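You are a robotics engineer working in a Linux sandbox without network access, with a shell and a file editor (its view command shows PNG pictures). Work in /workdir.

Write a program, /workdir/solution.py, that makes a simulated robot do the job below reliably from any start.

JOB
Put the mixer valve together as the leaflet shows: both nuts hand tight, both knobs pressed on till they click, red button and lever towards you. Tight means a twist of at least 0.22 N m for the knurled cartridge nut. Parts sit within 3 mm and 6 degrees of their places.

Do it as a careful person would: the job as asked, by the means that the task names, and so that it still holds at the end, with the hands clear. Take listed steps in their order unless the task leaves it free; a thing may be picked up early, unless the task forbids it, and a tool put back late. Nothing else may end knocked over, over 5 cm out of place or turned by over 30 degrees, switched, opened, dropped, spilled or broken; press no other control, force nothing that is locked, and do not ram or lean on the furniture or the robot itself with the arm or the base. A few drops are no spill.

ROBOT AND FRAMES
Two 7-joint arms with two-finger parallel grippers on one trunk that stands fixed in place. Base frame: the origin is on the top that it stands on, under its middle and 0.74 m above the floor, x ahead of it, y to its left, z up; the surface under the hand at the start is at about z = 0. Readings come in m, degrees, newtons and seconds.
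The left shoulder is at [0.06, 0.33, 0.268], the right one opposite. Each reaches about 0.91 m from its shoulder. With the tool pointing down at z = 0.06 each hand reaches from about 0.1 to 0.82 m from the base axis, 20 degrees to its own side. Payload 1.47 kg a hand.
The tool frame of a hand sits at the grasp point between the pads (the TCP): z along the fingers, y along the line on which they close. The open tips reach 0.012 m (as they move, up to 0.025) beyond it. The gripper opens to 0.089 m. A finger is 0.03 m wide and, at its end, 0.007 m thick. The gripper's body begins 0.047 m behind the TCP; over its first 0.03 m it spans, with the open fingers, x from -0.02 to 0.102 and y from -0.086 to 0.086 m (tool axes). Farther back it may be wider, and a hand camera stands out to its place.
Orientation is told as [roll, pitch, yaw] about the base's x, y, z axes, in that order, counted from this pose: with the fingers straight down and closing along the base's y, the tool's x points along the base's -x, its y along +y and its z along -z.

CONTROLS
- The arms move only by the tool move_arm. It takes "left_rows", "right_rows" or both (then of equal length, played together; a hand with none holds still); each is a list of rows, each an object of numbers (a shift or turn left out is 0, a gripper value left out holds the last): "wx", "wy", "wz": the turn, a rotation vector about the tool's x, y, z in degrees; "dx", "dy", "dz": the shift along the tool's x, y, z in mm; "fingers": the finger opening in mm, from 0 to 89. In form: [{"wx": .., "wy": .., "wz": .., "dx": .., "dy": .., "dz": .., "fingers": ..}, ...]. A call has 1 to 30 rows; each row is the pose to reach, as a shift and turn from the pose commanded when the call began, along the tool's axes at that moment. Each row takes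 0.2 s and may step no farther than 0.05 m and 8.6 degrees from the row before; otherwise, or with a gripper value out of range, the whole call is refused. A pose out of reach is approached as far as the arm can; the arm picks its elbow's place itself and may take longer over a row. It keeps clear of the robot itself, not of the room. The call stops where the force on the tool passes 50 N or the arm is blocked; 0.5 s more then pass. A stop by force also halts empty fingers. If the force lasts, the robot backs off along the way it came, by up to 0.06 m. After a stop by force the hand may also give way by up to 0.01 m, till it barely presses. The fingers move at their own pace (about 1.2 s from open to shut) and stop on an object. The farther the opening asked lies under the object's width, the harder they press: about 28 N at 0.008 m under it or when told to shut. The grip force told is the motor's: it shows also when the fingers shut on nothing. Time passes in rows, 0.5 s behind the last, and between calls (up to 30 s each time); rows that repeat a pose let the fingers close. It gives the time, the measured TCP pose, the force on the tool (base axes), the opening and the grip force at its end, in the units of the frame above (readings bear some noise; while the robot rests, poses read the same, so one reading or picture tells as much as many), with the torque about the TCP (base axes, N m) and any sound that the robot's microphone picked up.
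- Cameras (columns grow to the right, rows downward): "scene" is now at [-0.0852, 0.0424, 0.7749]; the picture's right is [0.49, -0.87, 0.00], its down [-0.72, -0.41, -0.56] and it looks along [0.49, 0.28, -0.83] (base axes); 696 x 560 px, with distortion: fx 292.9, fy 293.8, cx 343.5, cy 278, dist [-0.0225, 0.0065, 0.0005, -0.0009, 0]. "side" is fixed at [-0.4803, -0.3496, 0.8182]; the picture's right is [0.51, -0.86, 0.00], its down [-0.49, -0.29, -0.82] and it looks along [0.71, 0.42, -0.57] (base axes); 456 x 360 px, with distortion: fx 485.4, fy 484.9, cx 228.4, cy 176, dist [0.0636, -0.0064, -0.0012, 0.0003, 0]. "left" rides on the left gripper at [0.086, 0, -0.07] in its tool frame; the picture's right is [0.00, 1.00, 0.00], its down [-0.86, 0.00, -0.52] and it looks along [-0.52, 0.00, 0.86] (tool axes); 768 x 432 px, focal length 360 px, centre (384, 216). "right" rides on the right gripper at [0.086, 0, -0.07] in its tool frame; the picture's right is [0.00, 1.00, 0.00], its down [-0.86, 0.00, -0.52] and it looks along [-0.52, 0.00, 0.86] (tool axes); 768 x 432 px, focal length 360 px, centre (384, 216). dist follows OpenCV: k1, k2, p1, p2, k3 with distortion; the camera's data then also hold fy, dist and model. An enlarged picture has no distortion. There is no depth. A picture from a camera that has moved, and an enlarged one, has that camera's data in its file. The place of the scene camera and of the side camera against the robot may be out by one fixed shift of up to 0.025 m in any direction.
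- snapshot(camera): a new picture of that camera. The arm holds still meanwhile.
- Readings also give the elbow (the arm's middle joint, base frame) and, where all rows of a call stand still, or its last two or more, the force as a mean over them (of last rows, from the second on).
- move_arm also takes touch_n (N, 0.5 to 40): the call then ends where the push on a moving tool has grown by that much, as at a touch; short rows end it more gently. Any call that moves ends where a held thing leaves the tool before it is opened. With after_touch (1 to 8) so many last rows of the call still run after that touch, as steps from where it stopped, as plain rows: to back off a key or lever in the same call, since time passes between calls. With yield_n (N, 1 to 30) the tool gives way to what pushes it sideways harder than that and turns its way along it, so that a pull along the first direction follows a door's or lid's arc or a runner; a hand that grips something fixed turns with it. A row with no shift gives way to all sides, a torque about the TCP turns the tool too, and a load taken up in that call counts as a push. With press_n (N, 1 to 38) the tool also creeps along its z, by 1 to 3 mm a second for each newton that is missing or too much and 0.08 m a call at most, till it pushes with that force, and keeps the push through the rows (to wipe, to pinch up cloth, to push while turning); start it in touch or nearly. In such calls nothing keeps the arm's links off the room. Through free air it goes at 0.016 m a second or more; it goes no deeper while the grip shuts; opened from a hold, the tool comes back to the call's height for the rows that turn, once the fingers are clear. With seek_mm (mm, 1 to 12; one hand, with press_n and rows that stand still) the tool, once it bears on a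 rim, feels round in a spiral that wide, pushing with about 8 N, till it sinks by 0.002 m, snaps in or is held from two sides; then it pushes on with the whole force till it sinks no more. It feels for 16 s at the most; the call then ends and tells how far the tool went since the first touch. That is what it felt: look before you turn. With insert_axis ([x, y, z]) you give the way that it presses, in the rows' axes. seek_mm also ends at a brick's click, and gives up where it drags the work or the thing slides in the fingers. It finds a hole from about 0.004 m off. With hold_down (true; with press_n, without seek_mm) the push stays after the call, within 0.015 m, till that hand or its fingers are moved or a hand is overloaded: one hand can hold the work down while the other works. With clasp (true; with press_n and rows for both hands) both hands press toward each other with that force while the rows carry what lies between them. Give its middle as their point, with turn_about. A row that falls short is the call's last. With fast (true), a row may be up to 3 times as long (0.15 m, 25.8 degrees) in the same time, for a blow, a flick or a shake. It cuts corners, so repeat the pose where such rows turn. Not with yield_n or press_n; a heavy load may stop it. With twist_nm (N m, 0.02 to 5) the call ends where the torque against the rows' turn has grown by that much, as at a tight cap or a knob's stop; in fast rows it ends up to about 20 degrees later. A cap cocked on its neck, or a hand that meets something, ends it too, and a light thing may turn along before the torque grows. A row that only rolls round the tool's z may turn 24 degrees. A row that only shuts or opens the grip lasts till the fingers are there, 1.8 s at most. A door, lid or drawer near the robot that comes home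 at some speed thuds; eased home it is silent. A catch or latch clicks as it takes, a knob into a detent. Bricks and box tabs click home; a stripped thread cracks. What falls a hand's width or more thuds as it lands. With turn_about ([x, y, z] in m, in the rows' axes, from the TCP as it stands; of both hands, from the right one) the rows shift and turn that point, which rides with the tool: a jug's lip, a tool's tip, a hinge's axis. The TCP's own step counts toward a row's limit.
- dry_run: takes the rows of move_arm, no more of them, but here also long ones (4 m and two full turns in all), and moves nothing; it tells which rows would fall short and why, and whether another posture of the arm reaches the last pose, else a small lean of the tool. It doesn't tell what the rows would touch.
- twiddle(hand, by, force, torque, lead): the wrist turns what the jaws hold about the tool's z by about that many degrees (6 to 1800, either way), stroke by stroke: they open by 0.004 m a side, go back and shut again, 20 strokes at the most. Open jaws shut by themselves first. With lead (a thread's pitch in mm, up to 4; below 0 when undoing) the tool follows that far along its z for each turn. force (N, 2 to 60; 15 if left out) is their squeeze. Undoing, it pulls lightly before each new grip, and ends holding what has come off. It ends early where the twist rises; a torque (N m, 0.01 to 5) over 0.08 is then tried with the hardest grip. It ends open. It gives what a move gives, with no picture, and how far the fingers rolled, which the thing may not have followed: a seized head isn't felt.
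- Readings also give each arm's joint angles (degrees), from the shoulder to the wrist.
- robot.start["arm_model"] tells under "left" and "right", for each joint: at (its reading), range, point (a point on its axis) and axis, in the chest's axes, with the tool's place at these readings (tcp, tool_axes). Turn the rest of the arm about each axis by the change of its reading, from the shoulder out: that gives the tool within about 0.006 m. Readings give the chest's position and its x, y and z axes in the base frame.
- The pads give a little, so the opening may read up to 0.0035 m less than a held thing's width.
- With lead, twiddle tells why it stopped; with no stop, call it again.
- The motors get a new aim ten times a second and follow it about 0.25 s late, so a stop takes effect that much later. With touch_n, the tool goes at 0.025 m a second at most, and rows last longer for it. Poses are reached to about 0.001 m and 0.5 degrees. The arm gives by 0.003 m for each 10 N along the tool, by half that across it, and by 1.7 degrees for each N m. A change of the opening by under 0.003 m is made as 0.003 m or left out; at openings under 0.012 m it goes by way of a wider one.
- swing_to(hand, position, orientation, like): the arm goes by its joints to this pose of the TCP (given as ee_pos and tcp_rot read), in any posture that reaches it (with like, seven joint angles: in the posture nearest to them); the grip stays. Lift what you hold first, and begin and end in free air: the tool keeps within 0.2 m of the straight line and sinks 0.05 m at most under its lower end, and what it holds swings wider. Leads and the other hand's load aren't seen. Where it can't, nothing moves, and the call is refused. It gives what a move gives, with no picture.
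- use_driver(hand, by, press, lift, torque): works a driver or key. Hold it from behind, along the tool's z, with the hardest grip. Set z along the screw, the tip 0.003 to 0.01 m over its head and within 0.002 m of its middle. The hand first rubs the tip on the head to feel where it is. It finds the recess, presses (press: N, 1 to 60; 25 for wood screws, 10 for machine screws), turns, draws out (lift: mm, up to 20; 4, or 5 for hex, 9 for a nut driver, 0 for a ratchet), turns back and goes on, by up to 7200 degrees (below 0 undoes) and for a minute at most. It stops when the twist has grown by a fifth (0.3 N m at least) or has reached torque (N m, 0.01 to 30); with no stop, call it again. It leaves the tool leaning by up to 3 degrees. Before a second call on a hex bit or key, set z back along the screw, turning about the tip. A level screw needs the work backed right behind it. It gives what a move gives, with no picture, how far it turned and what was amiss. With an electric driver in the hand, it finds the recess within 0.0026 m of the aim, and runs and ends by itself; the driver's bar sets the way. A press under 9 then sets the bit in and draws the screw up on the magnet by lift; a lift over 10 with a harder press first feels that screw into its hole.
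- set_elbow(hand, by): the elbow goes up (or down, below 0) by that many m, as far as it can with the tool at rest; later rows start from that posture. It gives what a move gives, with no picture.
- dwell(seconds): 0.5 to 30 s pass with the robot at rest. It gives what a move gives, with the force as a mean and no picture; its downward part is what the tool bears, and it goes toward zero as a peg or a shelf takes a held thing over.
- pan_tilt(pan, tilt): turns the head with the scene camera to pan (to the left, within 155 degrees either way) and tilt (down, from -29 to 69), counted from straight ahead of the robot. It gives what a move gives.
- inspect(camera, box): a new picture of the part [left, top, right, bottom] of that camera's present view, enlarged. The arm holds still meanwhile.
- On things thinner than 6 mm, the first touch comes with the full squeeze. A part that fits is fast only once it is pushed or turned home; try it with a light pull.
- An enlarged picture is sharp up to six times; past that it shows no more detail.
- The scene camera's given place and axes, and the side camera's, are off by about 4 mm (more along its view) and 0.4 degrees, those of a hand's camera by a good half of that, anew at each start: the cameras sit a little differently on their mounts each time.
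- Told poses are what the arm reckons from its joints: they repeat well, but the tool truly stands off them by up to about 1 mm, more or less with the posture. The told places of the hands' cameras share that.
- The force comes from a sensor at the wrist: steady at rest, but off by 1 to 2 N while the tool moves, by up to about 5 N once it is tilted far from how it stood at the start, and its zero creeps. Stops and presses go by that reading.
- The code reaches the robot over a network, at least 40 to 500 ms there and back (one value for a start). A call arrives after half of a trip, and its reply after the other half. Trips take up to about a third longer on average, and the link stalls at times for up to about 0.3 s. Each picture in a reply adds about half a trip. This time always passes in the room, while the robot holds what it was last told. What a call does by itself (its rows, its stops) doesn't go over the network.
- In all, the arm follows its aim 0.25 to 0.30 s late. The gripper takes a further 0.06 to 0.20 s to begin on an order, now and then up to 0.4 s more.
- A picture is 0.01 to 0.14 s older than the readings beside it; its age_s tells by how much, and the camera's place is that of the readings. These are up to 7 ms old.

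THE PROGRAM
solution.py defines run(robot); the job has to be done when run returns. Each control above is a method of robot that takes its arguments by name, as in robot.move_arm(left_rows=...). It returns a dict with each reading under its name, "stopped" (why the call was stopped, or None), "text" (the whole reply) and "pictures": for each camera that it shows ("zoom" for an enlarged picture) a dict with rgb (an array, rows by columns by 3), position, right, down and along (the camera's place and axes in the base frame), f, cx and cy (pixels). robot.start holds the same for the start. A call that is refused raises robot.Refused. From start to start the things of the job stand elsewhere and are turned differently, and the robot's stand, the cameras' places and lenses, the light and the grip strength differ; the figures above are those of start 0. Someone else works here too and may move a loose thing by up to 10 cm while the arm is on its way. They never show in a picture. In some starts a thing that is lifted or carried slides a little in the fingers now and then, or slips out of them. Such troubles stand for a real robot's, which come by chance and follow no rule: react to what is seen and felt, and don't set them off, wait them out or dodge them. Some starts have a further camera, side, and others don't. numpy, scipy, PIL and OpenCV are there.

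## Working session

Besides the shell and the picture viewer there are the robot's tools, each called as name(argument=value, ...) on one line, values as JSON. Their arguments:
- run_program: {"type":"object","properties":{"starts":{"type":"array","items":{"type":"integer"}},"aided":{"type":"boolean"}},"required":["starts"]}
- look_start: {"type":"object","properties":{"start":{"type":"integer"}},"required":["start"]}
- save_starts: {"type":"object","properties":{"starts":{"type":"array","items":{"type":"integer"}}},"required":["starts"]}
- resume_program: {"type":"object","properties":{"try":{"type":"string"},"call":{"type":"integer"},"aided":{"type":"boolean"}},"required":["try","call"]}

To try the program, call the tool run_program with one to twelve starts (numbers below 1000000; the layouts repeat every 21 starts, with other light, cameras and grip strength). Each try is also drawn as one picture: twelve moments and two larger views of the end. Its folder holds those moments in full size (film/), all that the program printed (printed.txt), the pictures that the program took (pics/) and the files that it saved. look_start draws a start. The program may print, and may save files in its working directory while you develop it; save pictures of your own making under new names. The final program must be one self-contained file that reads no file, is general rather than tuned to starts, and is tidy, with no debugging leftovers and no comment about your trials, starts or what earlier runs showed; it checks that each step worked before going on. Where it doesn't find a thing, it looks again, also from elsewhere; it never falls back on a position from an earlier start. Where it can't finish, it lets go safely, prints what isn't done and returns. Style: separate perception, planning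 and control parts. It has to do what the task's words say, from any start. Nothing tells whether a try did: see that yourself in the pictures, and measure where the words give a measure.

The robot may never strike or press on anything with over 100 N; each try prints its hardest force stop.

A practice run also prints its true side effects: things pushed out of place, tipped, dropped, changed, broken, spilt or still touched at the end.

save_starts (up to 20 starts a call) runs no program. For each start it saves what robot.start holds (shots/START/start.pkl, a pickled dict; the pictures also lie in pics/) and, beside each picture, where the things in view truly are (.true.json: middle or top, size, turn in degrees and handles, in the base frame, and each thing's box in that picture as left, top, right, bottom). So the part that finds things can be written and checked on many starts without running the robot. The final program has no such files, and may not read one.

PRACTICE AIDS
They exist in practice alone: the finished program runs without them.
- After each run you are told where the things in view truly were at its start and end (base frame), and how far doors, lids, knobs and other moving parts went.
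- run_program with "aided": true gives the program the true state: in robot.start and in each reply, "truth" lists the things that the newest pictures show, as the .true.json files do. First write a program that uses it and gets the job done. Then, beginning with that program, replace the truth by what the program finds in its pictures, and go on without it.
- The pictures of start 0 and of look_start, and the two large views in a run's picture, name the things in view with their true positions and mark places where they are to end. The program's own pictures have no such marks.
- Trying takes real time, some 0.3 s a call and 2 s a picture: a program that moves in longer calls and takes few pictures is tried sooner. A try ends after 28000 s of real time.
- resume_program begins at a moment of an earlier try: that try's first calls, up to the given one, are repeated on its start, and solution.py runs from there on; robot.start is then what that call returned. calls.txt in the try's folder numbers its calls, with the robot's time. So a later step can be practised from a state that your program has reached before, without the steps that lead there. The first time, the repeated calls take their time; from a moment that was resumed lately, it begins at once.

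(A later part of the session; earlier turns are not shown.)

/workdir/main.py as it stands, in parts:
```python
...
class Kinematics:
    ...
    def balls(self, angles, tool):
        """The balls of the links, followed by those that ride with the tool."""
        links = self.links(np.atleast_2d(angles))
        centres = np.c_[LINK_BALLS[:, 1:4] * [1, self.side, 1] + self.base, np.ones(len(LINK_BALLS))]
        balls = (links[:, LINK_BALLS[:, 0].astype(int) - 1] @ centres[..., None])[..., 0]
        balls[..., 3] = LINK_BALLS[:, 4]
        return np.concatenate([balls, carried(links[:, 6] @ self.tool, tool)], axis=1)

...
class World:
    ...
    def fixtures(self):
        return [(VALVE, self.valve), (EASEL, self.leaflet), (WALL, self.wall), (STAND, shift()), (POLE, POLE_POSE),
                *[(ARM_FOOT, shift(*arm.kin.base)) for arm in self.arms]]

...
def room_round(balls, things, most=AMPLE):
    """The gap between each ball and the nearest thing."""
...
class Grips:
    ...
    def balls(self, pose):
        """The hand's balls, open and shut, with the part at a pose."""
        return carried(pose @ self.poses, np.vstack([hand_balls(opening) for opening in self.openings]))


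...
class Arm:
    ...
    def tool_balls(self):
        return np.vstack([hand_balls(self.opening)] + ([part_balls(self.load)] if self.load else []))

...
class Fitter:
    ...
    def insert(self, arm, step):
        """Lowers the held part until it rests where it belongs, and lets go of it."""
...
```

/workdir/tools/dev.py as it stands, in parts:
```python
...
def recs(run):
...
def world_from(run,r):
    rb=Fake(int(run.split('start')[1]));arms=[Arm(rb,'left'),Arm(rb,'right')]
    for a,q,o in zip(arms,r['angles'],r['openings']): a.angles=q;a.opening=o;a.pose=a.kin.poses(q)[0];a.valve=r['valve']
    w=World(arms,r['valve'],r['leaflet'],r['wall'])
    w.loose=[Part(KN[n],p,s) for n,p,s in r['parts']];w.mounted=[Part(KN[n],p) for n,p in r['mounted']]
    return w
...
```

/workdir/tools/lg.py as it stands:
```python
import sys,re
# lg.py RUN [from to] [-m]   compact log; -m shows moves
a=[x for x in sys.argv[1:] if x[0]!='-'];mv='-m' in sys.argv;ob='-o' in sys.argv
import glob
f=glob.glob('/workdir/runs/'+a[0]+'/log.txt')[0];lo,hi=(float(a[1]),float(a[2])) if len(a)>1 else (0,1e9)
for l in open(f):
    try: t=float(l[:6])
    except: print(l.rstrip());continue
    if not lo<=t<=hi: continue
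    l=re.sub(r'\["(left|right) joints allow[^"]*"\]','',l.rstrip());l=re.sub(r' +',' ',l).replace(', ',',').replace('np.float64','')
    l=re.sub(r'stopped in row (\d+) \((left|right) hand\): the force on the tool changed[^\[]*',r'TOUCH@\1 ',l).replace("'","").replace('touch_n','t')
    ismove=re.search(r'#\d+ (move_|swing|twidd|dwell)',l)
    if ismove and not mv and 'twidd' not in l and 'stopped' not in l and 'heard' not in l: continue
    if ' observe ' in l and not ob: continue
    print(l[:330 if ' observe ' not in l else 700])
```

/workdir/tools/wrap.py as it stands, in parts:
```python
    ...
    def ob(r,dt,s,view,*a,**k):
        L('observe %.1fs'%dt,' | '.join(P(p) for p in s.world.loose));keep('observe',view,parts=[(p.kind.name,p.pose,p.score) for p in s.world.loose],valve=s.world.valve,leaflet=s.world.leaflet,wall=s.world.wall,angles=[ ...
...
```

View /tmp/m1.png

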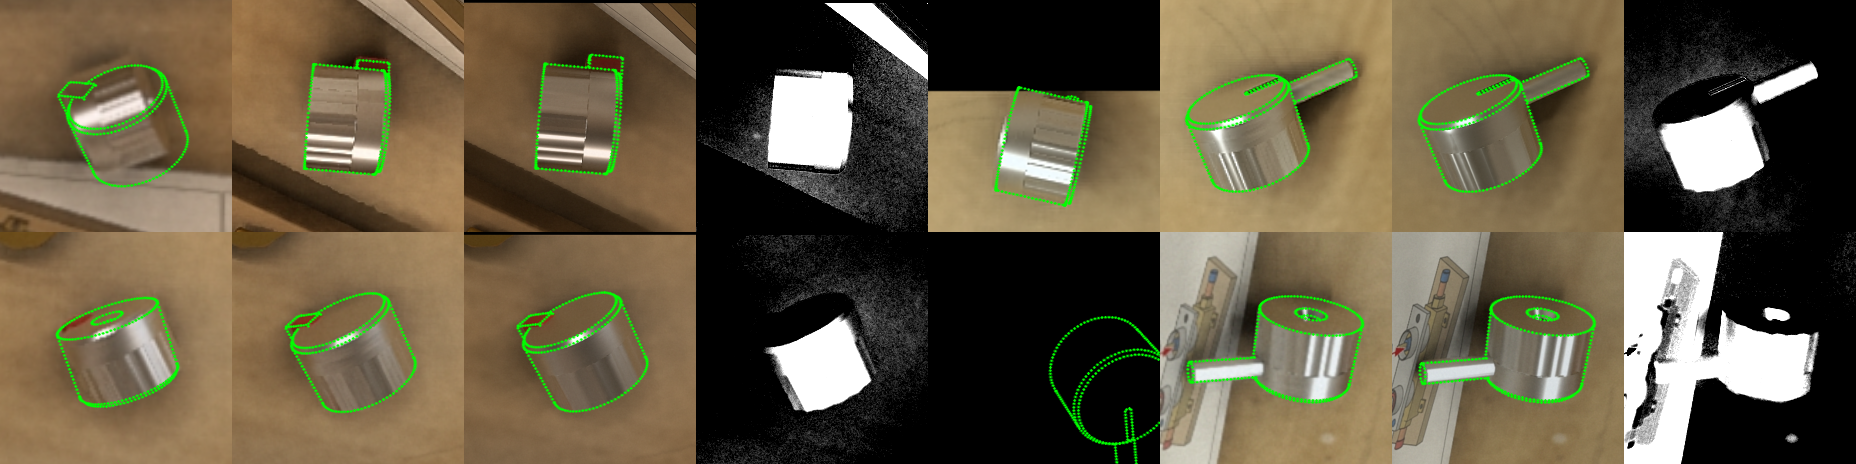

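```bash
cd /workdir; python3 tools/lg.py 019_start102 440 530 -m | grep -v "move_ . (1," | cut -c1-230; grep -h "keys\|HEARD" runs/019_start102/log.txt | cut -c1-300
```

```text
 440.0 #155 move_ r (2,{dx: -0.5,dy: 1.1,dz: 44.7,wx: 0.1,wy: -0.1,wz: 0.1}) {t: 4.0} -> [236.9,296.2,72.1] [-0.2,-0.2,165.1] q [74,45,0,78,0,57,89] F [-0.4,0.1,0.1] Mz 0.01 w 42.7
 443.1 #156 move_ r (12,{dx: -0.5,dz: 44.7,wx: -0.2,wy: 0.2,wz: 0.1}) {t: 4.0} -> [236.2,296.7,27.6] [0.0,-0.2,164.7] q [74,49,0,78,0,53,89] F [-0.3,-0.2,-0.1] Mz 0.01 w 42.7
 446.5 #158 move_ r (6,{dy: 0.5,dz: -89.5,wx: 0.2,wy: -0.1,wz: -0.3}) -> [235.9,296.2,117.2] [0.1,0.1,165.2] q [74,42,0,75,0,63,89] F [0.0,-0.2,0.3] Mz 0.0 w 30.1
 448.0 #159 swing r -> [355.6,170.1,162.0] [0.3,0.0,149.6] q [59,25,0,95,0,60,90] dq 0 F [-0.3,0.1,-0.1] Mz 0.01 w 30.1
 448.0 #160 in hand 0.0s stop ring 0.91 change [0.24 0.11 0.52] [ 0.05 -0.11 -0. ] hold [ 0.02 0.09 27.69]
 449.4 #161 move_ r (2,{dx: -0.8,dy: -0.6,dz: 11.3,wx: 0.1,wy: 0.2}) -> [354.9,170.9,151.2] [-0.1,0.2,149.6] q [59,25,0,96,0,58,90] F [-0.1,-0.1,-0.1] Mz 0.01 w 30.1
 451.3 #162 move_ r (6,{dx: 0.1,dy: -0.1,dz: 29.5,wx: -0.3}) {t: 4.0} -> [355.0,171.4,121.4] [0.6,0.4,149.6] q [59,28,0,97,-1,55,90] F [-0.1,0.1,-0.1] Mz 0.01 w 30.1
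 453.8 #163 move_ r (10,{dx: 0.3,dy: 0.1,dz: 19.2,wx: 0.4,wy: -0.2}) {t: 5.0} -> [355.5,171.0,109.6] [0.3,0.0,149.7] q [59,29,0,98,0,54,90] F [-0.4,-0.2,0.9] Mz 0.01 w 30.1 TOUCH@9 
 453.8 #163 let go stop ring 0.00 [355.4,170.8,81.9] y-15.0 t0.2 bottom 81.9
 456.6 #165 move_ r (5,{dy: 0.3,dz: -53.1}) -> [355.7,170.8,162.3] [0.3,0.0,149.6] q [59,25,1,95,0,61,90] F [-0.2,-0.1,-0.1] Mz 0.01 w 38.8
 456.6 #166 on seat stop ring 0.98 [-0.3 0.4 -0.12 -0.27 -0. 0. ]
 456.6 #166 === STEP sleeve on the hot side
 456.6 #166 plan_grasp 0.2s (right,51.18,detours 0,[79.0,207.3,50.6],lean 0,[88,27,0,112,0,41,-62])
 462.4 #168 swing r -> [168.8,75.9,219.8] [0.3,0.0,-43.0] q [73,-9,2,128,0,61,-62] dq 2 F [0.0,-0.1,0.0] Mz 0.01 w 54.9
 462.4 #169 REFUSED swing_to it found no way there; nothing moved
 462.4 #169 EXC in travel Setback("the right arm cant go that way: it found no way there; nothing moved")
 462.4 #169 plan_grasp 0.2s (right,59.49,detours 0,[79.0,207.3,50.6],lean 0,[88,27,0,112,0,41,-137])
 466.1 #171 swing r -> [78.7,206.8,140.1] [0.0,-0.2,45.2] q [83,18,6,109,-2,53,-135] dq 6 F [-0.3,-0.2,-0.1] Mz 0.01 w 54.9
 466.1 #173 refind sleeve 0.91 [77.2,207.2,0.1] y0.0 t0.0 was sleeve 0.83 [77.4,207.1,0.0] y0.0 t0.0
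 466.1 #173 plan_grasp 0.1s (right,41.95,detours 0,[77.2,207.2,50.7],lean 0,[88,27,0,112,0,41,-137])
 470.9 #175 move_ r (2,{dx: 1.3,dy: 1.5,dz: 44.8,wy: 0.3}) {t: 4.0} -> [77.2,207.0,95.7] [0.2,0.3,45.0] q [85,22,3,111,-1,47,-136] F [-0.2,-0.1,-0.1] Mz 0.01 w 54.9
 474.0 #176 move_ r (12,{dx: -0.3,dz: 45.0,wx: 0.2,wy: -0.3}) {t: 4.0} -> [77.1,206.5,50.8] [-0.1,-0.1,45.0] q [85,27,4,113,-3,41,-135] F [-0.1,0.0,0.0] Mz 0.01 w 54.9
 477.9 #178 move_ r (6,{dx: 0.1,dy: -0.7,dz: -89.4,wx: -0.1,wy: 0.1,wz: -0.1}) -> [77.3,207.4,141.0] [-0.2,0.3,45.0] q [83,18,6,108,-2,54,-135] F [-0.2,-0.1,-0.7] Mz 0.01 w 42.0
 477.9 #179 REFUSED swing_to it found no way there; nothing moved
 477.9 #179 EXC in travel Setback("the right arm cant go that way: it found no way there; nothing moved")
 477.9 #180 in hand 0.3s sleeve 0.53 change [-1.07 0.21 -0.22] [-0.13 -0.06 0. ] hold [-0.75 0.25 51. ]
 477.9 #180 plan_set_down 0.6s (right,109.48,detours 0,[218.2,-49.2,51.0],lean 0,[61,-6,0,159,0,28,-89])
 481.2 #181 swing r -> [217.9,-49.0,140.7] [-0.2,-0.1,-30.2] q [60,-22,0,154,0,48,-89] dq 0 F [-0.1,0.1,-0.4] Mz 0.01 w 42.0
 481.2 #182 in hand 0.3s sleeve 0.6 change [-0.03 -0.06 -0. ] [ 0.12 -0.09 0. ] hold [-0.77 0.19 50.99]
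 485.5 #183 move_ r (3,{dx: -0.3,dy: 0.2,dz: 74.7,wx: -0.1,wy: 0.2}) {t: 4.0} -> [219.0,-49.5,66.2] [-0.2,-0.1,-30.2] q [60,-10,1,158,0,32,-89] F [-0.3,-0.1,-0.2] Mz 0.01 w 42.0
 488.6 #184 move_ r (17,{dx: 0.9,dy: -0.1,dz: 25.2,wx: -0.1,wy: 0.2}) {t: 4.0} -> [218.1,-49.2,51.1] [0.0,0.3,-30.2] q [60,-7,1,159,1,28,-90] F [-0.5,0.0,0.2] Mz 0.01 w 42.0 TOUCH@12 
 488.6 #184 let go sleeve 0.00 [218.6,-49.3,0.1] y-75.1 t0.3 bottom 0.0
 492.4 #186 move_ r (9,{dz: -90.0}) -> [217.9,-49.0,141.7] [0.1,0.3,-30.2] q [60,-22,1,154,1,48,-90] F [-0.2,0.1,-0.4] Mz 0.01 w 55.3
 492.4 #186 plan_grasp 0.2s (right,18.99,detours 0,[218.7,-49.4,50.6],lean 0,[61,-6,0,159,0,28,-81])
 494.7 #188 swing r -> [219.0,-49.4,141.0] [0.0,0.3,-38.8] q [58,-22,2,154,2,48,-82] dq 3 F [-0.4,-0.2,-0.3] Mz 0.01 w 55.3
 494.7 #190 refind sleeve 0.90 [218.5,-49.1,0.4] y0.0 t0.0 was sleeve 0.85 [218.5,-49.2,0.0] y0.0 t0.0
 494.7 #190 plan_grasp 0.2s (right,19.01,detours 0,[218.5,-49.1,51.0],lean 0,[61,-7,0,159,0,28,-89])
 499.8 #192 move_ r (2,{dx: 0.3,dy: 0.1,dz: 44.9,wy: -0.3,wz: -8.7}) {t: 4.0} -> [218.6,-49.3,96.0] [-0.1,-0.3,-30.2] q [59,-15,2,157,0,38,-89] F [-0.3,-0.1,0.0] Mz 0.01 w 55.3
 502.9 #193 move_ r (12,{dx: 0.4,dy: 0.2,dz: 45.0,wx: -0.1,wy: 0.3,wz: -0.2}) {t: 4.0} -> [218.1,-49.1,51.2] [0.1,0.1,-30.3] q [59,-7,2,159,1,28,-90] F [-0.2,-0.1,0.1] Mz 0.01 w 55.3
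 506.4 #195 move_ r (6,{dx: -0.2,dy: 0.4,dz: -89.6,wx: 0.1,wy: -0.1,wz: -0.3}) -> [218.6,-49.1,140.6] [0.1,-0.3,-29.7] q [61,-22,-1,154,-1,48,-89] F [-0.1,-0.1,-0.6] Mz 0.01 w 42.0
 508.0 #196 swing r -> [270.5,34.0,220.4] [-0.2,0.0,-30.9] q [61,-8,-1,128,0,61,-89] dq 1 F [-0.1,-0.2,-0.6] Mz 0.01 w 42.0
 509.6 #197 swing r -> [355.1,171.3,185.6] [0.1,0.1,-45.2] q [59,23,0,93,0,63,-75] dq 0 F [-0.3,0.1,-0.4] Mz 0.02 w 42.0
 509.6 #198 in hand 0.3s sleeve 0.56 change [-0.01 0.12 0.19] [ 0.01 -0.16 -0. ] hold [-0.44 0.08 51.19]
 511.3 #199 move_ r (2,{dx: -0.3,dy: -0.5,dz: 11.4,wy: 0.2}) -> [354.7,170.4,175.0] [0.1,0.1,-45.1] q [59,24,0,95,0,62,-75] F [-0.4,-0.1,-0.2] Mz 0.01 w 42.0
 513.6 #200 move_ r (8,{dy: 0.3,dz: 37.8,wy: 0.2}) {t: 4.0} -> [355.3,170.5,136.4] [0.2,0.6,-45.7] q [59,26,1,98,0,56,-75] F [-0.4,0.1,-0.3] Mz 0.02 w 42.0
 518.7 #201 move_ r (23,{dy: -0.3,dz: 44.7,wx: 0.1,wy: -0.3}) {t: 5.0} -> [355.2,171.1,99.2] [0.1,0.1,-45.7] q [59,29,1,99,0,52,-74] F [-0.2,-0.1,0.3] Mz 0.01 w 42.0 TOUCH@23 
 518.7 #201 let go sleeve 0.00 [355.6,171.0,48.0] y-15.4 t0.2 bottom 48.0
 522.3 #203 move_ r (8,{dx: 0.2,dy: 0.2,dz: -87.0}) -> [354.5,170.0,186.5] [0.1,0.1,-45.7] q [58,23,2,94,-1,63,-74] F [-0.3,-0.1,-0.1] Mz 0.01 w 51.1
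 522.3 #204 on seat sleeve 0.96 [ 0.08 -0.26 0.44 0.06 0. 0. ]
 522.3 #204 === STEP sleeve on the cold side
 522.3 #204 plan_grasp 0.1s (left,41.2,detours 0,[535.3,351.8,50.6],lean 0,[-3,18,0,127,0,35,-3])
 526.4 #206 swing r -> [159.8,-156.9,630.0] [0.3,0.2,-45.7] q [58,-17,1,57,0,140,-75] dq 2 F [-0.4,-0.2,0.1] Mz 0.01 w 51.1
 528.1 #207 swing l -> [127.5,78.8,399.9] [0.0,-0.2,71.8] q [73,-39,1,122,1,97,-34] dq 2 F [0.0,-0.5,0.3] Mz 0.0 w 54.9
 529.9 #208 swing l -> [379.8,96.4,293.0] [0.2,-0.3,126.0] q [36,-16,0,122,0,74,-18] dq 1 F [-0.1,0.0,0.8] Mz 0.0 w 54.9
 116.5 #81 HEARD thud
 243.3 #119 keys ['stopped', 'text', 'time', 'chest position', 'chest axes', 'head pan, tilt', 'fingers rolled', 'strokes', 'pictures']
 632.9 #267 HEARD snap
 839.1 #329 HEARD snap
```

```bash
cd /workdir; python3 tools/lg.py 019_start102 100 175  | grep -v fallen | cut -c1-230;  python3 tools/lg.py 019_start102 645 790  | grep -v fallen | cut -c1-200; python3 tools/lg.py 019_start100 120 150 -m| cut -c1-230; python3 tools/lg.py 019_start101 100 125 | cut -c1-230
```

```text
 102.8 #75 refind cartridge nut 0.86 [106.8,-145.8,0.3] y0.0 t0.0 was cartridge nut 0.88 [107.3,-146.9,0.0] y0.0 t0.0
 102.8 #75 plan_grasp 0.1s (left,18.55,detours 0,[106.8,-145.8,30.1],lean 0,[84,21,0,127,0,33,-111])
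 116.5 #81 HEARD thud
 116.5 #81 swing l -> [282.1,-21.7,152.7] [-0.4,-0.2,0.1] q [61,-5,-4,136,0,49,-122] dq 33 F [6.8,3.5,0.1] Mz 0.0 w 1.0 stopped (left hand): the held thing left the tool; the commanded pose is now the measured one [heard: thud]
 116.5 #81 EXC in travel Slipped(the cartridge nut slipped from the fingers)
 120.1 #83 plan_search 0.1s (right,-0.38,detours 0,[215.3,249.4,240.0],lean 0,[75,26,0,81,0,73,45])
 124.7 #86 plan_part_view 0.2s (left,27.24,detours 0,[607.1,316.5,133.0],lean 0,[1,20,0,107,0,53,-119])
 138.6 #92 refind cartridge nut 0.93 [619.5,334.0,0.3] y0.0 t0.0 was cartridge nut 0.94 [620.3,334.7,0.0] y0.0 t0.0
 138.6 #92 refind cartridge nut 0.93 [619.5,334.0,0.3] y0.0 t0.0 was cartridge nut 0.88 [617.1,333.9,0.0] y0.0 t0.0
 138.6 #92 plan_grasp 0.2s (left,19.42,detours 0,[619.5,334.0,30.1],lean 0,[0,33,0,107,0,41,-135])
 155.1 #99 EXC in fit Setback(the fingers missed the cartridge nut)
 155.1 #99 plan_part_view 0.2s (left,6.21,detours 0,[647.0,254.0,133.0],lean 0,[7,29,0,94,0,57,-143])
 158.3 #102 refind cartridge nut 0.91 [664.3,264.6,0.5] y0.0 t0.0 was cartridge nut 0.91 [664.3,265.2,0.0] y0.0 t0.0
 158.3 #102 refind cartridge nut 0.91 [664.3,264.6,0.5] y0.0 t0.0 was cartridge nut 0.93 [664.3,264.0,0.0] y0.0 t0.0
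 158.3 #102 plan_grasp 0.1s (left,17.23,detours 0,[664.3,264.6,30.4],lean 0,[6,40,0,93,0,46,-129])
 173.6 #109 in hand 0.1s cartridge nut 0.85 change [-0.26 -0.01 0.53] [-0.13 -0.59 0. ] hold [-0.69 0.04 30.31]
 657.2 #281 move_ r (5,{dx: 7.7,dy: 0.2,dz: -70.6,wx: -0.2}) -> [150.8,-14.4,102.0] [-0.3,-20.0,-171.2] q [61,-7,4,146,21,54,41] F [-0.2,-0.2,-0.2] Mz 0.01 w 0.0 stopped in row 5 (right hand): the hel
 657.2 #281 EXC in fit Slipped(the lever knob slipped from the fingers)
 660.2 #283 plan_search 0.1s (right,-0.49,detours 0,[174.8,-130.8,300.0],lean 0,[60,-51,0,145,0,86,135])
 663.3 #285 plan_part_view 0.4s (right,23.64,detours 0,[137.2,-11.1,139.5],lean 0,[76,-20,0,153,0,47,76])
 690.1 #288 refind lever knob 0.75 [103.6,-10.6,-0.1] y89.6 t0.0 was lever knob 0.79 [103.1,-10.8,0.0] y90.0 t0.0
 690.1 #288 refind lever knob 0.75 [103.6,-10.6,-0.2] y89.6 t0.1 was lever knob 0.85 [103.7,-10.8,-0.0] y88.9 t0.1
 690.1 #288 plan_grasp 2.0s (right,103.71,detours 1,[115.4,-10.7,28.9],lean 30,[66,7,0,148,40,45,33])
 719.1 #292 refind lever knob 0.72 [103.7,-10.3,0.1] y89.1 t0.0 was lever knob 0.81 [104.7,-10.8,0.0] y90.0 t0.0
 719.1 #292 refind lever knob 0.72 [103.6,-10.2,0.0] y89.1 t0.1 was lever knob 0.75 [103.6,-10.6,-0.2] y89.6 t0.1
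 719.1 #292 plan_grasp 1.9s (right,86.5,detours 1,[115.5,-10.4,29.1],lean 30,[66,7,0,148,40,45,33])
 756.5 #299 in hand 0.2s lever knob 0.73 change [-0.64 0.07 0.72] [ 3.25 -0.51 5.83] hold [ 3.33 0.05 31.89]
 756.5 #299 plan_set_down 0.3s (right,106.96,detours 0,[500.8,304.7,29.4],lean 30,[53,61,0,67,29,29,130])
 761.8 #302 in hand 1.0s lever knob 0.58 change [-0.35 0.04 -1.93] [ 2.47 -4.15 5.58] hold [ 2.98 0.09 29.96]
 770.1 #304 let go lever knob 0.00 [503.4,317.3,3.2] y-15.4 t0.6 bottom 3.0
 773.9 #306 plan_part_view 0.3s (left,23.28,detours 0,[489.8,286.9,139.5],lean 0,[6,0,0,133,0,47,-114])
 781.0 #311 refind lever knob 0.84 [501.9,317.2,-0.0] y-2.3 t0.4 was lever knob 0.83 [502.2,317.5,0.0] y-2.8 t0.4
 781.0 #311 refind lever knob 0.83 [502.1,317.2,-0.1] y-4.1 t0.0 was lever knob 1.00 [503.4,317.2,0.0] y-15.4 t0.0
 781.0 #311 plan_grasp 0.1s (left,20.92,detours 0,[502.1,317.1,34.7],lean 0,[2,15,0,134,0,31,-120])
 120.0 #74 swing l -> [448.5,139.6,410.1] [0.1,-0.1,126.4] q [28,-7,-2,94,0,93,-27] dq 2 F [0.1,0.3,0.0] Mz -0.01 w 48.0
 122.5 #75 swing l -> [496.3,279.1,119.5] [-0.1,0.1,-135.0] q [16,3,-9,132,1,44,51] dq 9 F [0.3,0.1,0.0] Mz -0.01 w 48.0
 122.5 #77 refind cartridge nut 0.92 [497.4,280.3,0.1] y0.0 t0.0 was cartridge nut 0.93 [497.7,279.8,0.0] y0.0 t0.0
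 122.5 #77 plan_grasp 0.1s (left,15.21,detours 0,[497.4,280.3,29.9],lean 0,[6,15,0,135,0,29,51])
 125.7 #78 move_ l (1,{fingers: 48.0}) -> [496.4,278.7,119.8] [-0.1,0.1,-135.2] q [16,3,-9,132,0,44,51] F [0.4,0.1,0.1] Mz -0.01 w 48.0
 128.4 #79 move_ l (2,{dx: 1.8,dy: -0.3,dz: 44.9,wx: -0.1,wy: -0.1,wz: -0.2}) {t: 4.0} -> [497.6,280.5,74.8] [-0.1,0.1,-134.7] q [16,9,-9,134,2,37,50] F [0.4,0.3,0.0] Mz 0.0 w 48.0
 131.6 #80 move_ l (12,{dx: -0.3,dy: 0.1,dz: 44.9,wx: -0.1,wy: -0.1,wz: 0.3}) {t: 4.0} -> [497.6,280.1,29.3] [0.2,-0.3,-135.2] q [15,16,-8,135,5,30,48] F [0.3,0.1,0.0] Mz -0.01 w 48.0
 133.5 #81 move_ l (1,{fingers: 0.0}) -> [497.6,280.1,29.5] [0.2,-0.3,-135.2] q [15,16,-8,135,5,30,48] F [0.2,0.0,0.1] Mz -0.01 w 0.0
 135.4 #82 move_ l (1,{fingers: 48.0}) -> [497.6,280.1,29.4] [0.2,-0.3,-135.2] q [15,16,-8,135,5,30,48] F [0.3,0.2,0.1] Mz -0.01 w 48.4
 137.6 #83 move_ l (7,{dx: -0.5,dy: 0.1,dz: -90.5,wx: 0.2,wy: 0.3,wz: -0.2}) -> [497.4,280.2,120.5] [-0.1,0.2,-135.2] q [15,3,-9,132,0,44,51] F [0.3,0.3,-0.1] Mz -0.01 w 48.4
 137.6 #84 EXC in fit Setback(the fingers missed the cartridge nut)
 137.6 #84 plan_grasp 0.1s (left,13.63,detours 0,[563.6,206.9,29.8],lean 0,[14,26,0,117,0,36,44])
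 140.5 #85 move_ l (1,{fingers: 48.0}) -> [497.5,280.2,120.8] [-0.1,0.1,-135.2] q [15,3,-9,132,0,44,51] F [0.4,0.2,0.0] Mz -0.01 w 48.4
 142.1 #86 swing l -> [563.8,206.7,120.2] [0.0,0.0,-150.2] q [14,16,0,115,0,49,44] dq 0 F [0.4,0.0,0.3] Mz -0.01 w 48.4
 142.1 #88 refind cartridge nut 0.95 [563.7,206.6,0.6] y0.0 t0.0 was cartridge nut 0.96 [562.8,206.5,0.0] y0.0 t0.0
 142.1 #88 plan_grasp 0.1s (left,17.56,detours 0,[563.7,206.6,30.5],lean 0,[14,26,0,117,0,36,29])
 145.5 #89 move_ l (1,{fingers: 48.0}) -> [563.7,206.9,119.9] [0.1,0.0,-150.1] q [14,16,0,115,0,49,44] F [0.4,0.2,0.1] Mz -0.01 w 48.4
 148.2 #90 move_ l (3,{dx: -0.1,dy: 0.2,dz: 44.4,wx: 0.1,wz: 14.9}) {t: 4.0} -> [563.6,206.5,75.5] [0.0,-0.2,-165.1] q [12,21,2,116,-1,43,29] F [0.2,0.2,-0.1] Mz -0.01 w 48.4
 102.3 #70 on seat blue cartridge 0.75 [ 0.4 0.33 -1.5 0.34 0.02 -0. ]
 102.3 #70 === STEP nut on the hot side
 102.3 #70 plan_grasp 1.2s (left,124.96,detours 1,[108.0,-36.2,29.4],lean 20,[81,16,0,131,3,52,4])
 107.2 #74 refind cartridge nut 0.92 [107.7,-37.0,-0.1] y0.0 t0.0 was cartridge nut 0.93 [108.1,-36.5,0.0] y0.0 t0.0
 107.2 #74 plan_grasp 1.3s (left,107.5,detours 1,[107.8,-37.3,29.3],lean 20,[81,16,0,131,3,52,4])
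 121.9 #81 in hand 0.1s cartridge nut 0.85 change [-0.72 -0.28 0.02] [-0.08 0.06 -0. ] hold [ 9.42 -0.28 27.19]
 121.9 #81 plan_set_down 1.2s (left,108.2,detours 0,[375.8,416.6,28.8],lean 20,[-9,8,0,144,-18,45,-24])
```

```bash
cd /workdir; grep -n "swing_to" runs/019_start102/calls.txt | sed -n '1,200p' | awk -F: '$1>165 && $1<183' | cut -c1-330; cat > /tmp/d4.py <<'E'
import sys;sys.path.insert(0,'/workdir/tools')
from dev import *
R=recs('019_start102');o=[r for r in R if r['tag']=='observe' and r['n']<=174][-1];W=world_from('019_start102',o);print(o['angles'])
l,a=W.arms
E
python3 /tmp/d4.py; grep -h -c REFUSED runs/019*/log.txt; grep -h "REFUSED" runs/01[5-9]*/log.txt | cut -c1-150 | sort | uniq -c | head -20
```

```text
168:168 462.4 s swing_to
170:170 466.1 s swing_to
179:179 481.2 s swing_to
[array([116.7, -54. ,   1.3, 125.2,   1.1, 108.6, -33.2]), array([  82.7,   18. ,    5.9,  109. ,   -2.5,   53. , -135.4])]
0
0
2
0
0
0
      1   54.0 #41 REFUSED swing_to it found no way there; nothing moved
      1   55.6 #43 REFUSED swing_to it found no way there; nothing moved
      1   57.2 #45 REFUSED swing_to it found no way there; nothing moved
      1   58.9 #47 REFUSED swing_to it found no way there; nothing moved
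      1   60.5 #49 REFUSED swing_to it found no way there; nothing moved
      1   62.1 #51 REFUSED swing_to it found no way there; nothing moved
      1  148.9 #106 REFUSED swing_to it found no way there; nothing moved
      1  149.9 #108 REFUSED swing_to it found no way there; nothing moved
      1  151.1 #110 REFUSED swing_to it found no way there; nothing moved
      1  152.2 #112 REFUSED swing_to it found no way there; nothing moved
      1  153.3 #114 REFUSED swing_to it found no way there; nothing moved
      1  462.4 #169 REFUSED swing_to it found no way there; nothing moved
      1  477.9 #179 REFUSED swing_to it found no way there; nothing moved
      1  575.4 #274 REFUSED swing_to it found no way there; nothing moved
      1  576.4 #276 REFUSED swing_to it found no way there; nothing moved
      1  577.4 #278 REFUSED swing_to it found no way there; nothing moved
```

```bash
cd /workdir; cat >> /tmp/d4.py <<'E'
def rep(q0,q1):
    for q in np.linspace(q0,q1,9):
        b=a.kin.balls(q,a.tool_balls())[0];ob=l.balls()
        D=cdist(b[:,:3],ob[:,:3])-b[:,3:]-ob[:,3];i,j=np.unravel_index(D.argmin(),D.shape)
        print(q.round(),'other %.0f (%d,%d)'%(D.min(),i,j),[ '%.0f'%room_round(b[2:],[t],200).min() for t in W.fixtures()[3:]])
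a.opening=55
rep(np.array([73,-9,2,128,0,61,-62.]),np.array([83,18,6,109,-2,53,-62.]));print()
rep(np.array([73,-9,2,128,0,61,-62.]),np.array([83,18,6,109,-2,53,-135.]));print()
a.opening=42
for q7 in (-135,-75):
  rep(np.array([83,18,6,108,-2,54,-135.]),np.array([59,23,0,93,0,63,q7]));print()
E
python3 /tmp/d4.py
```

```text
[array([116.7, -54. ,   1.3, 125.2,   1.1, 108.6, -33.2]), array([  82.7,   18. ,    5.9,  109. ,   -2.5,   53. , -135.4])]
[ 73.  -9.   2. 128.   0.  61. -62.] other 118 (22,47) ['115', '135', '170', '44']
[ 74.  -6.   2. 126.  -0.  60. -62.] other 103 (32,1) ['112', '132', '151', '44']
[ 76.  -2.   3. 123.  -0.  59. -62.] other 85 (32,1) ['111', '130', '133', '44']
[ 77.   1.   4. 121.  -1.  58. -62.] other 68 (32,1) ['110', '128', '115', '44']
[ 78.   4.   4. 118.  -1.  57. -62.] other 52 (32,1) ['112', '120', '97', '44']
[ 79.   8.   4. 116.  -1.  56. -62.] other 40 (32,1) ['116', '110', '81', '44']
[ 80.  11.   5. 114.  -2.  55. -62.] other 32 (32,1) ['122', '101', '66', '44']
[ 82.  15.   6. 111.  -2.  54. -62.] other 30 (32,1) ['131', '92', '46', '44']
[ 83.  18.   6. 109.  -2.  53. -62.] other 17 (26,1) ['135', '83', '22', '44']

[ 73.  -9.   2. 128.   0.  61. -62.] other 118 (22,47) ['115', '135', '170', '44']
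[ 74.  -6.   2. 126.  -0.  60. -71.] other 103 (22,47) ['111', '137', '158', '44']
[ 76.  -2.   3. 123.  -0.  59. -80.] other 90 (22,46) ['109', '132', '150', '44']
[ 77.   1.   4. 121.  -1.  58. -89.] other 77 (22,46) ['109', '124', '126', '44']
[ 78.   4.   4. 118.  -1.  57. -98.] other 66 (22,31) ['111', '117', '99', '44']
[  79.    8.    4.  116.   -1.   56. -108.] other 54 (61,1) ['116', '110', '74', '44']
[  80.   11.    5.  114.   -2.   55. -117.] other 38 (61,1) ['123', '101', '52', '44']
[  82.   15.    6.  111.   -2.   54. -126.] other 27 (60,0) ['134', '92', '35', '44']
[  83.   18.    6.  109.   -2.   53. -135.] other 16 (31,1) ['131', '83', '25', '44']

[  83.   18.    6.  108.   -2.   54. -135.] other 13 (31,1) ['137', '84', '27', '44']
[  80.   19.    5.  106.   -2.   55. -135.] other 15 (26,1) ['147', '104', '25', '44']
[  77.   19.    4.  104.   -2.   56. -135.] other 30 (26,1) ['155', '125', '39', '44']
[  74.   20.    4.  102.   -1.   57. -135.] other 55 (26,1) ['165', '145', '66', '44']
[  71.   20.    3.  100.   -1.   58. -135.] other 86 (26,1) ['178', '166', '99', '44']
[  68.   21.    2.   99.   -1.   60. -135.] other 120 (32,1) ['194', '187', '135', '44']
[  65.   22.    2.   97.   -0.   61. -135.] other 143 (32,1) ['200', '200', '167', '44']
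[  62.   22.    1.   95.   -0.   62. -135.] other 170 (32,1) ['200', '199', '195', '44']
[  59.   23.    0.   93.    0.   63. -135.] other 200 (32,1) ['200', '196', '200', '44']

[  83.   18.    6.  108.   -2.   54. -135.] other 13 (31,1) ['137', '84', '27', '44']
[  80.   19.    5.  106.   -2.   55. -128.] other 15 (26,1) ['154', '104', '23', '44']
[  77.   19.    4.  104.   -2.   56. -120.] other 31 (26,1) ['170', '125', '41', '44']
[  74.   20.    4.  102.   -1.   57. -112.] other 58 (26,1) ['187', '145', '74', '44']
[  71.   20.    3.  100.   -1.   58. -105.] other 59 (32,1) ['200', '166', '88', '44']
[ 68.  21.   2.  99.  -1.  60. -98.] other 74 (32,1) ['200', '187', '104', '44']
[ 65.  22.   2.  97.  -0.  61. -90.] other 100 (32,1) ['200', '200', '130', '44']
[ 62.  22.   1.  95.  -0.  62. -82.] other 136 (32,1) ['200', '199', '164', '44']
[ 59.  23.   0.  93.   0.  63. -75.] other 178 (32,1) ['200', '196', '200', '44']
```

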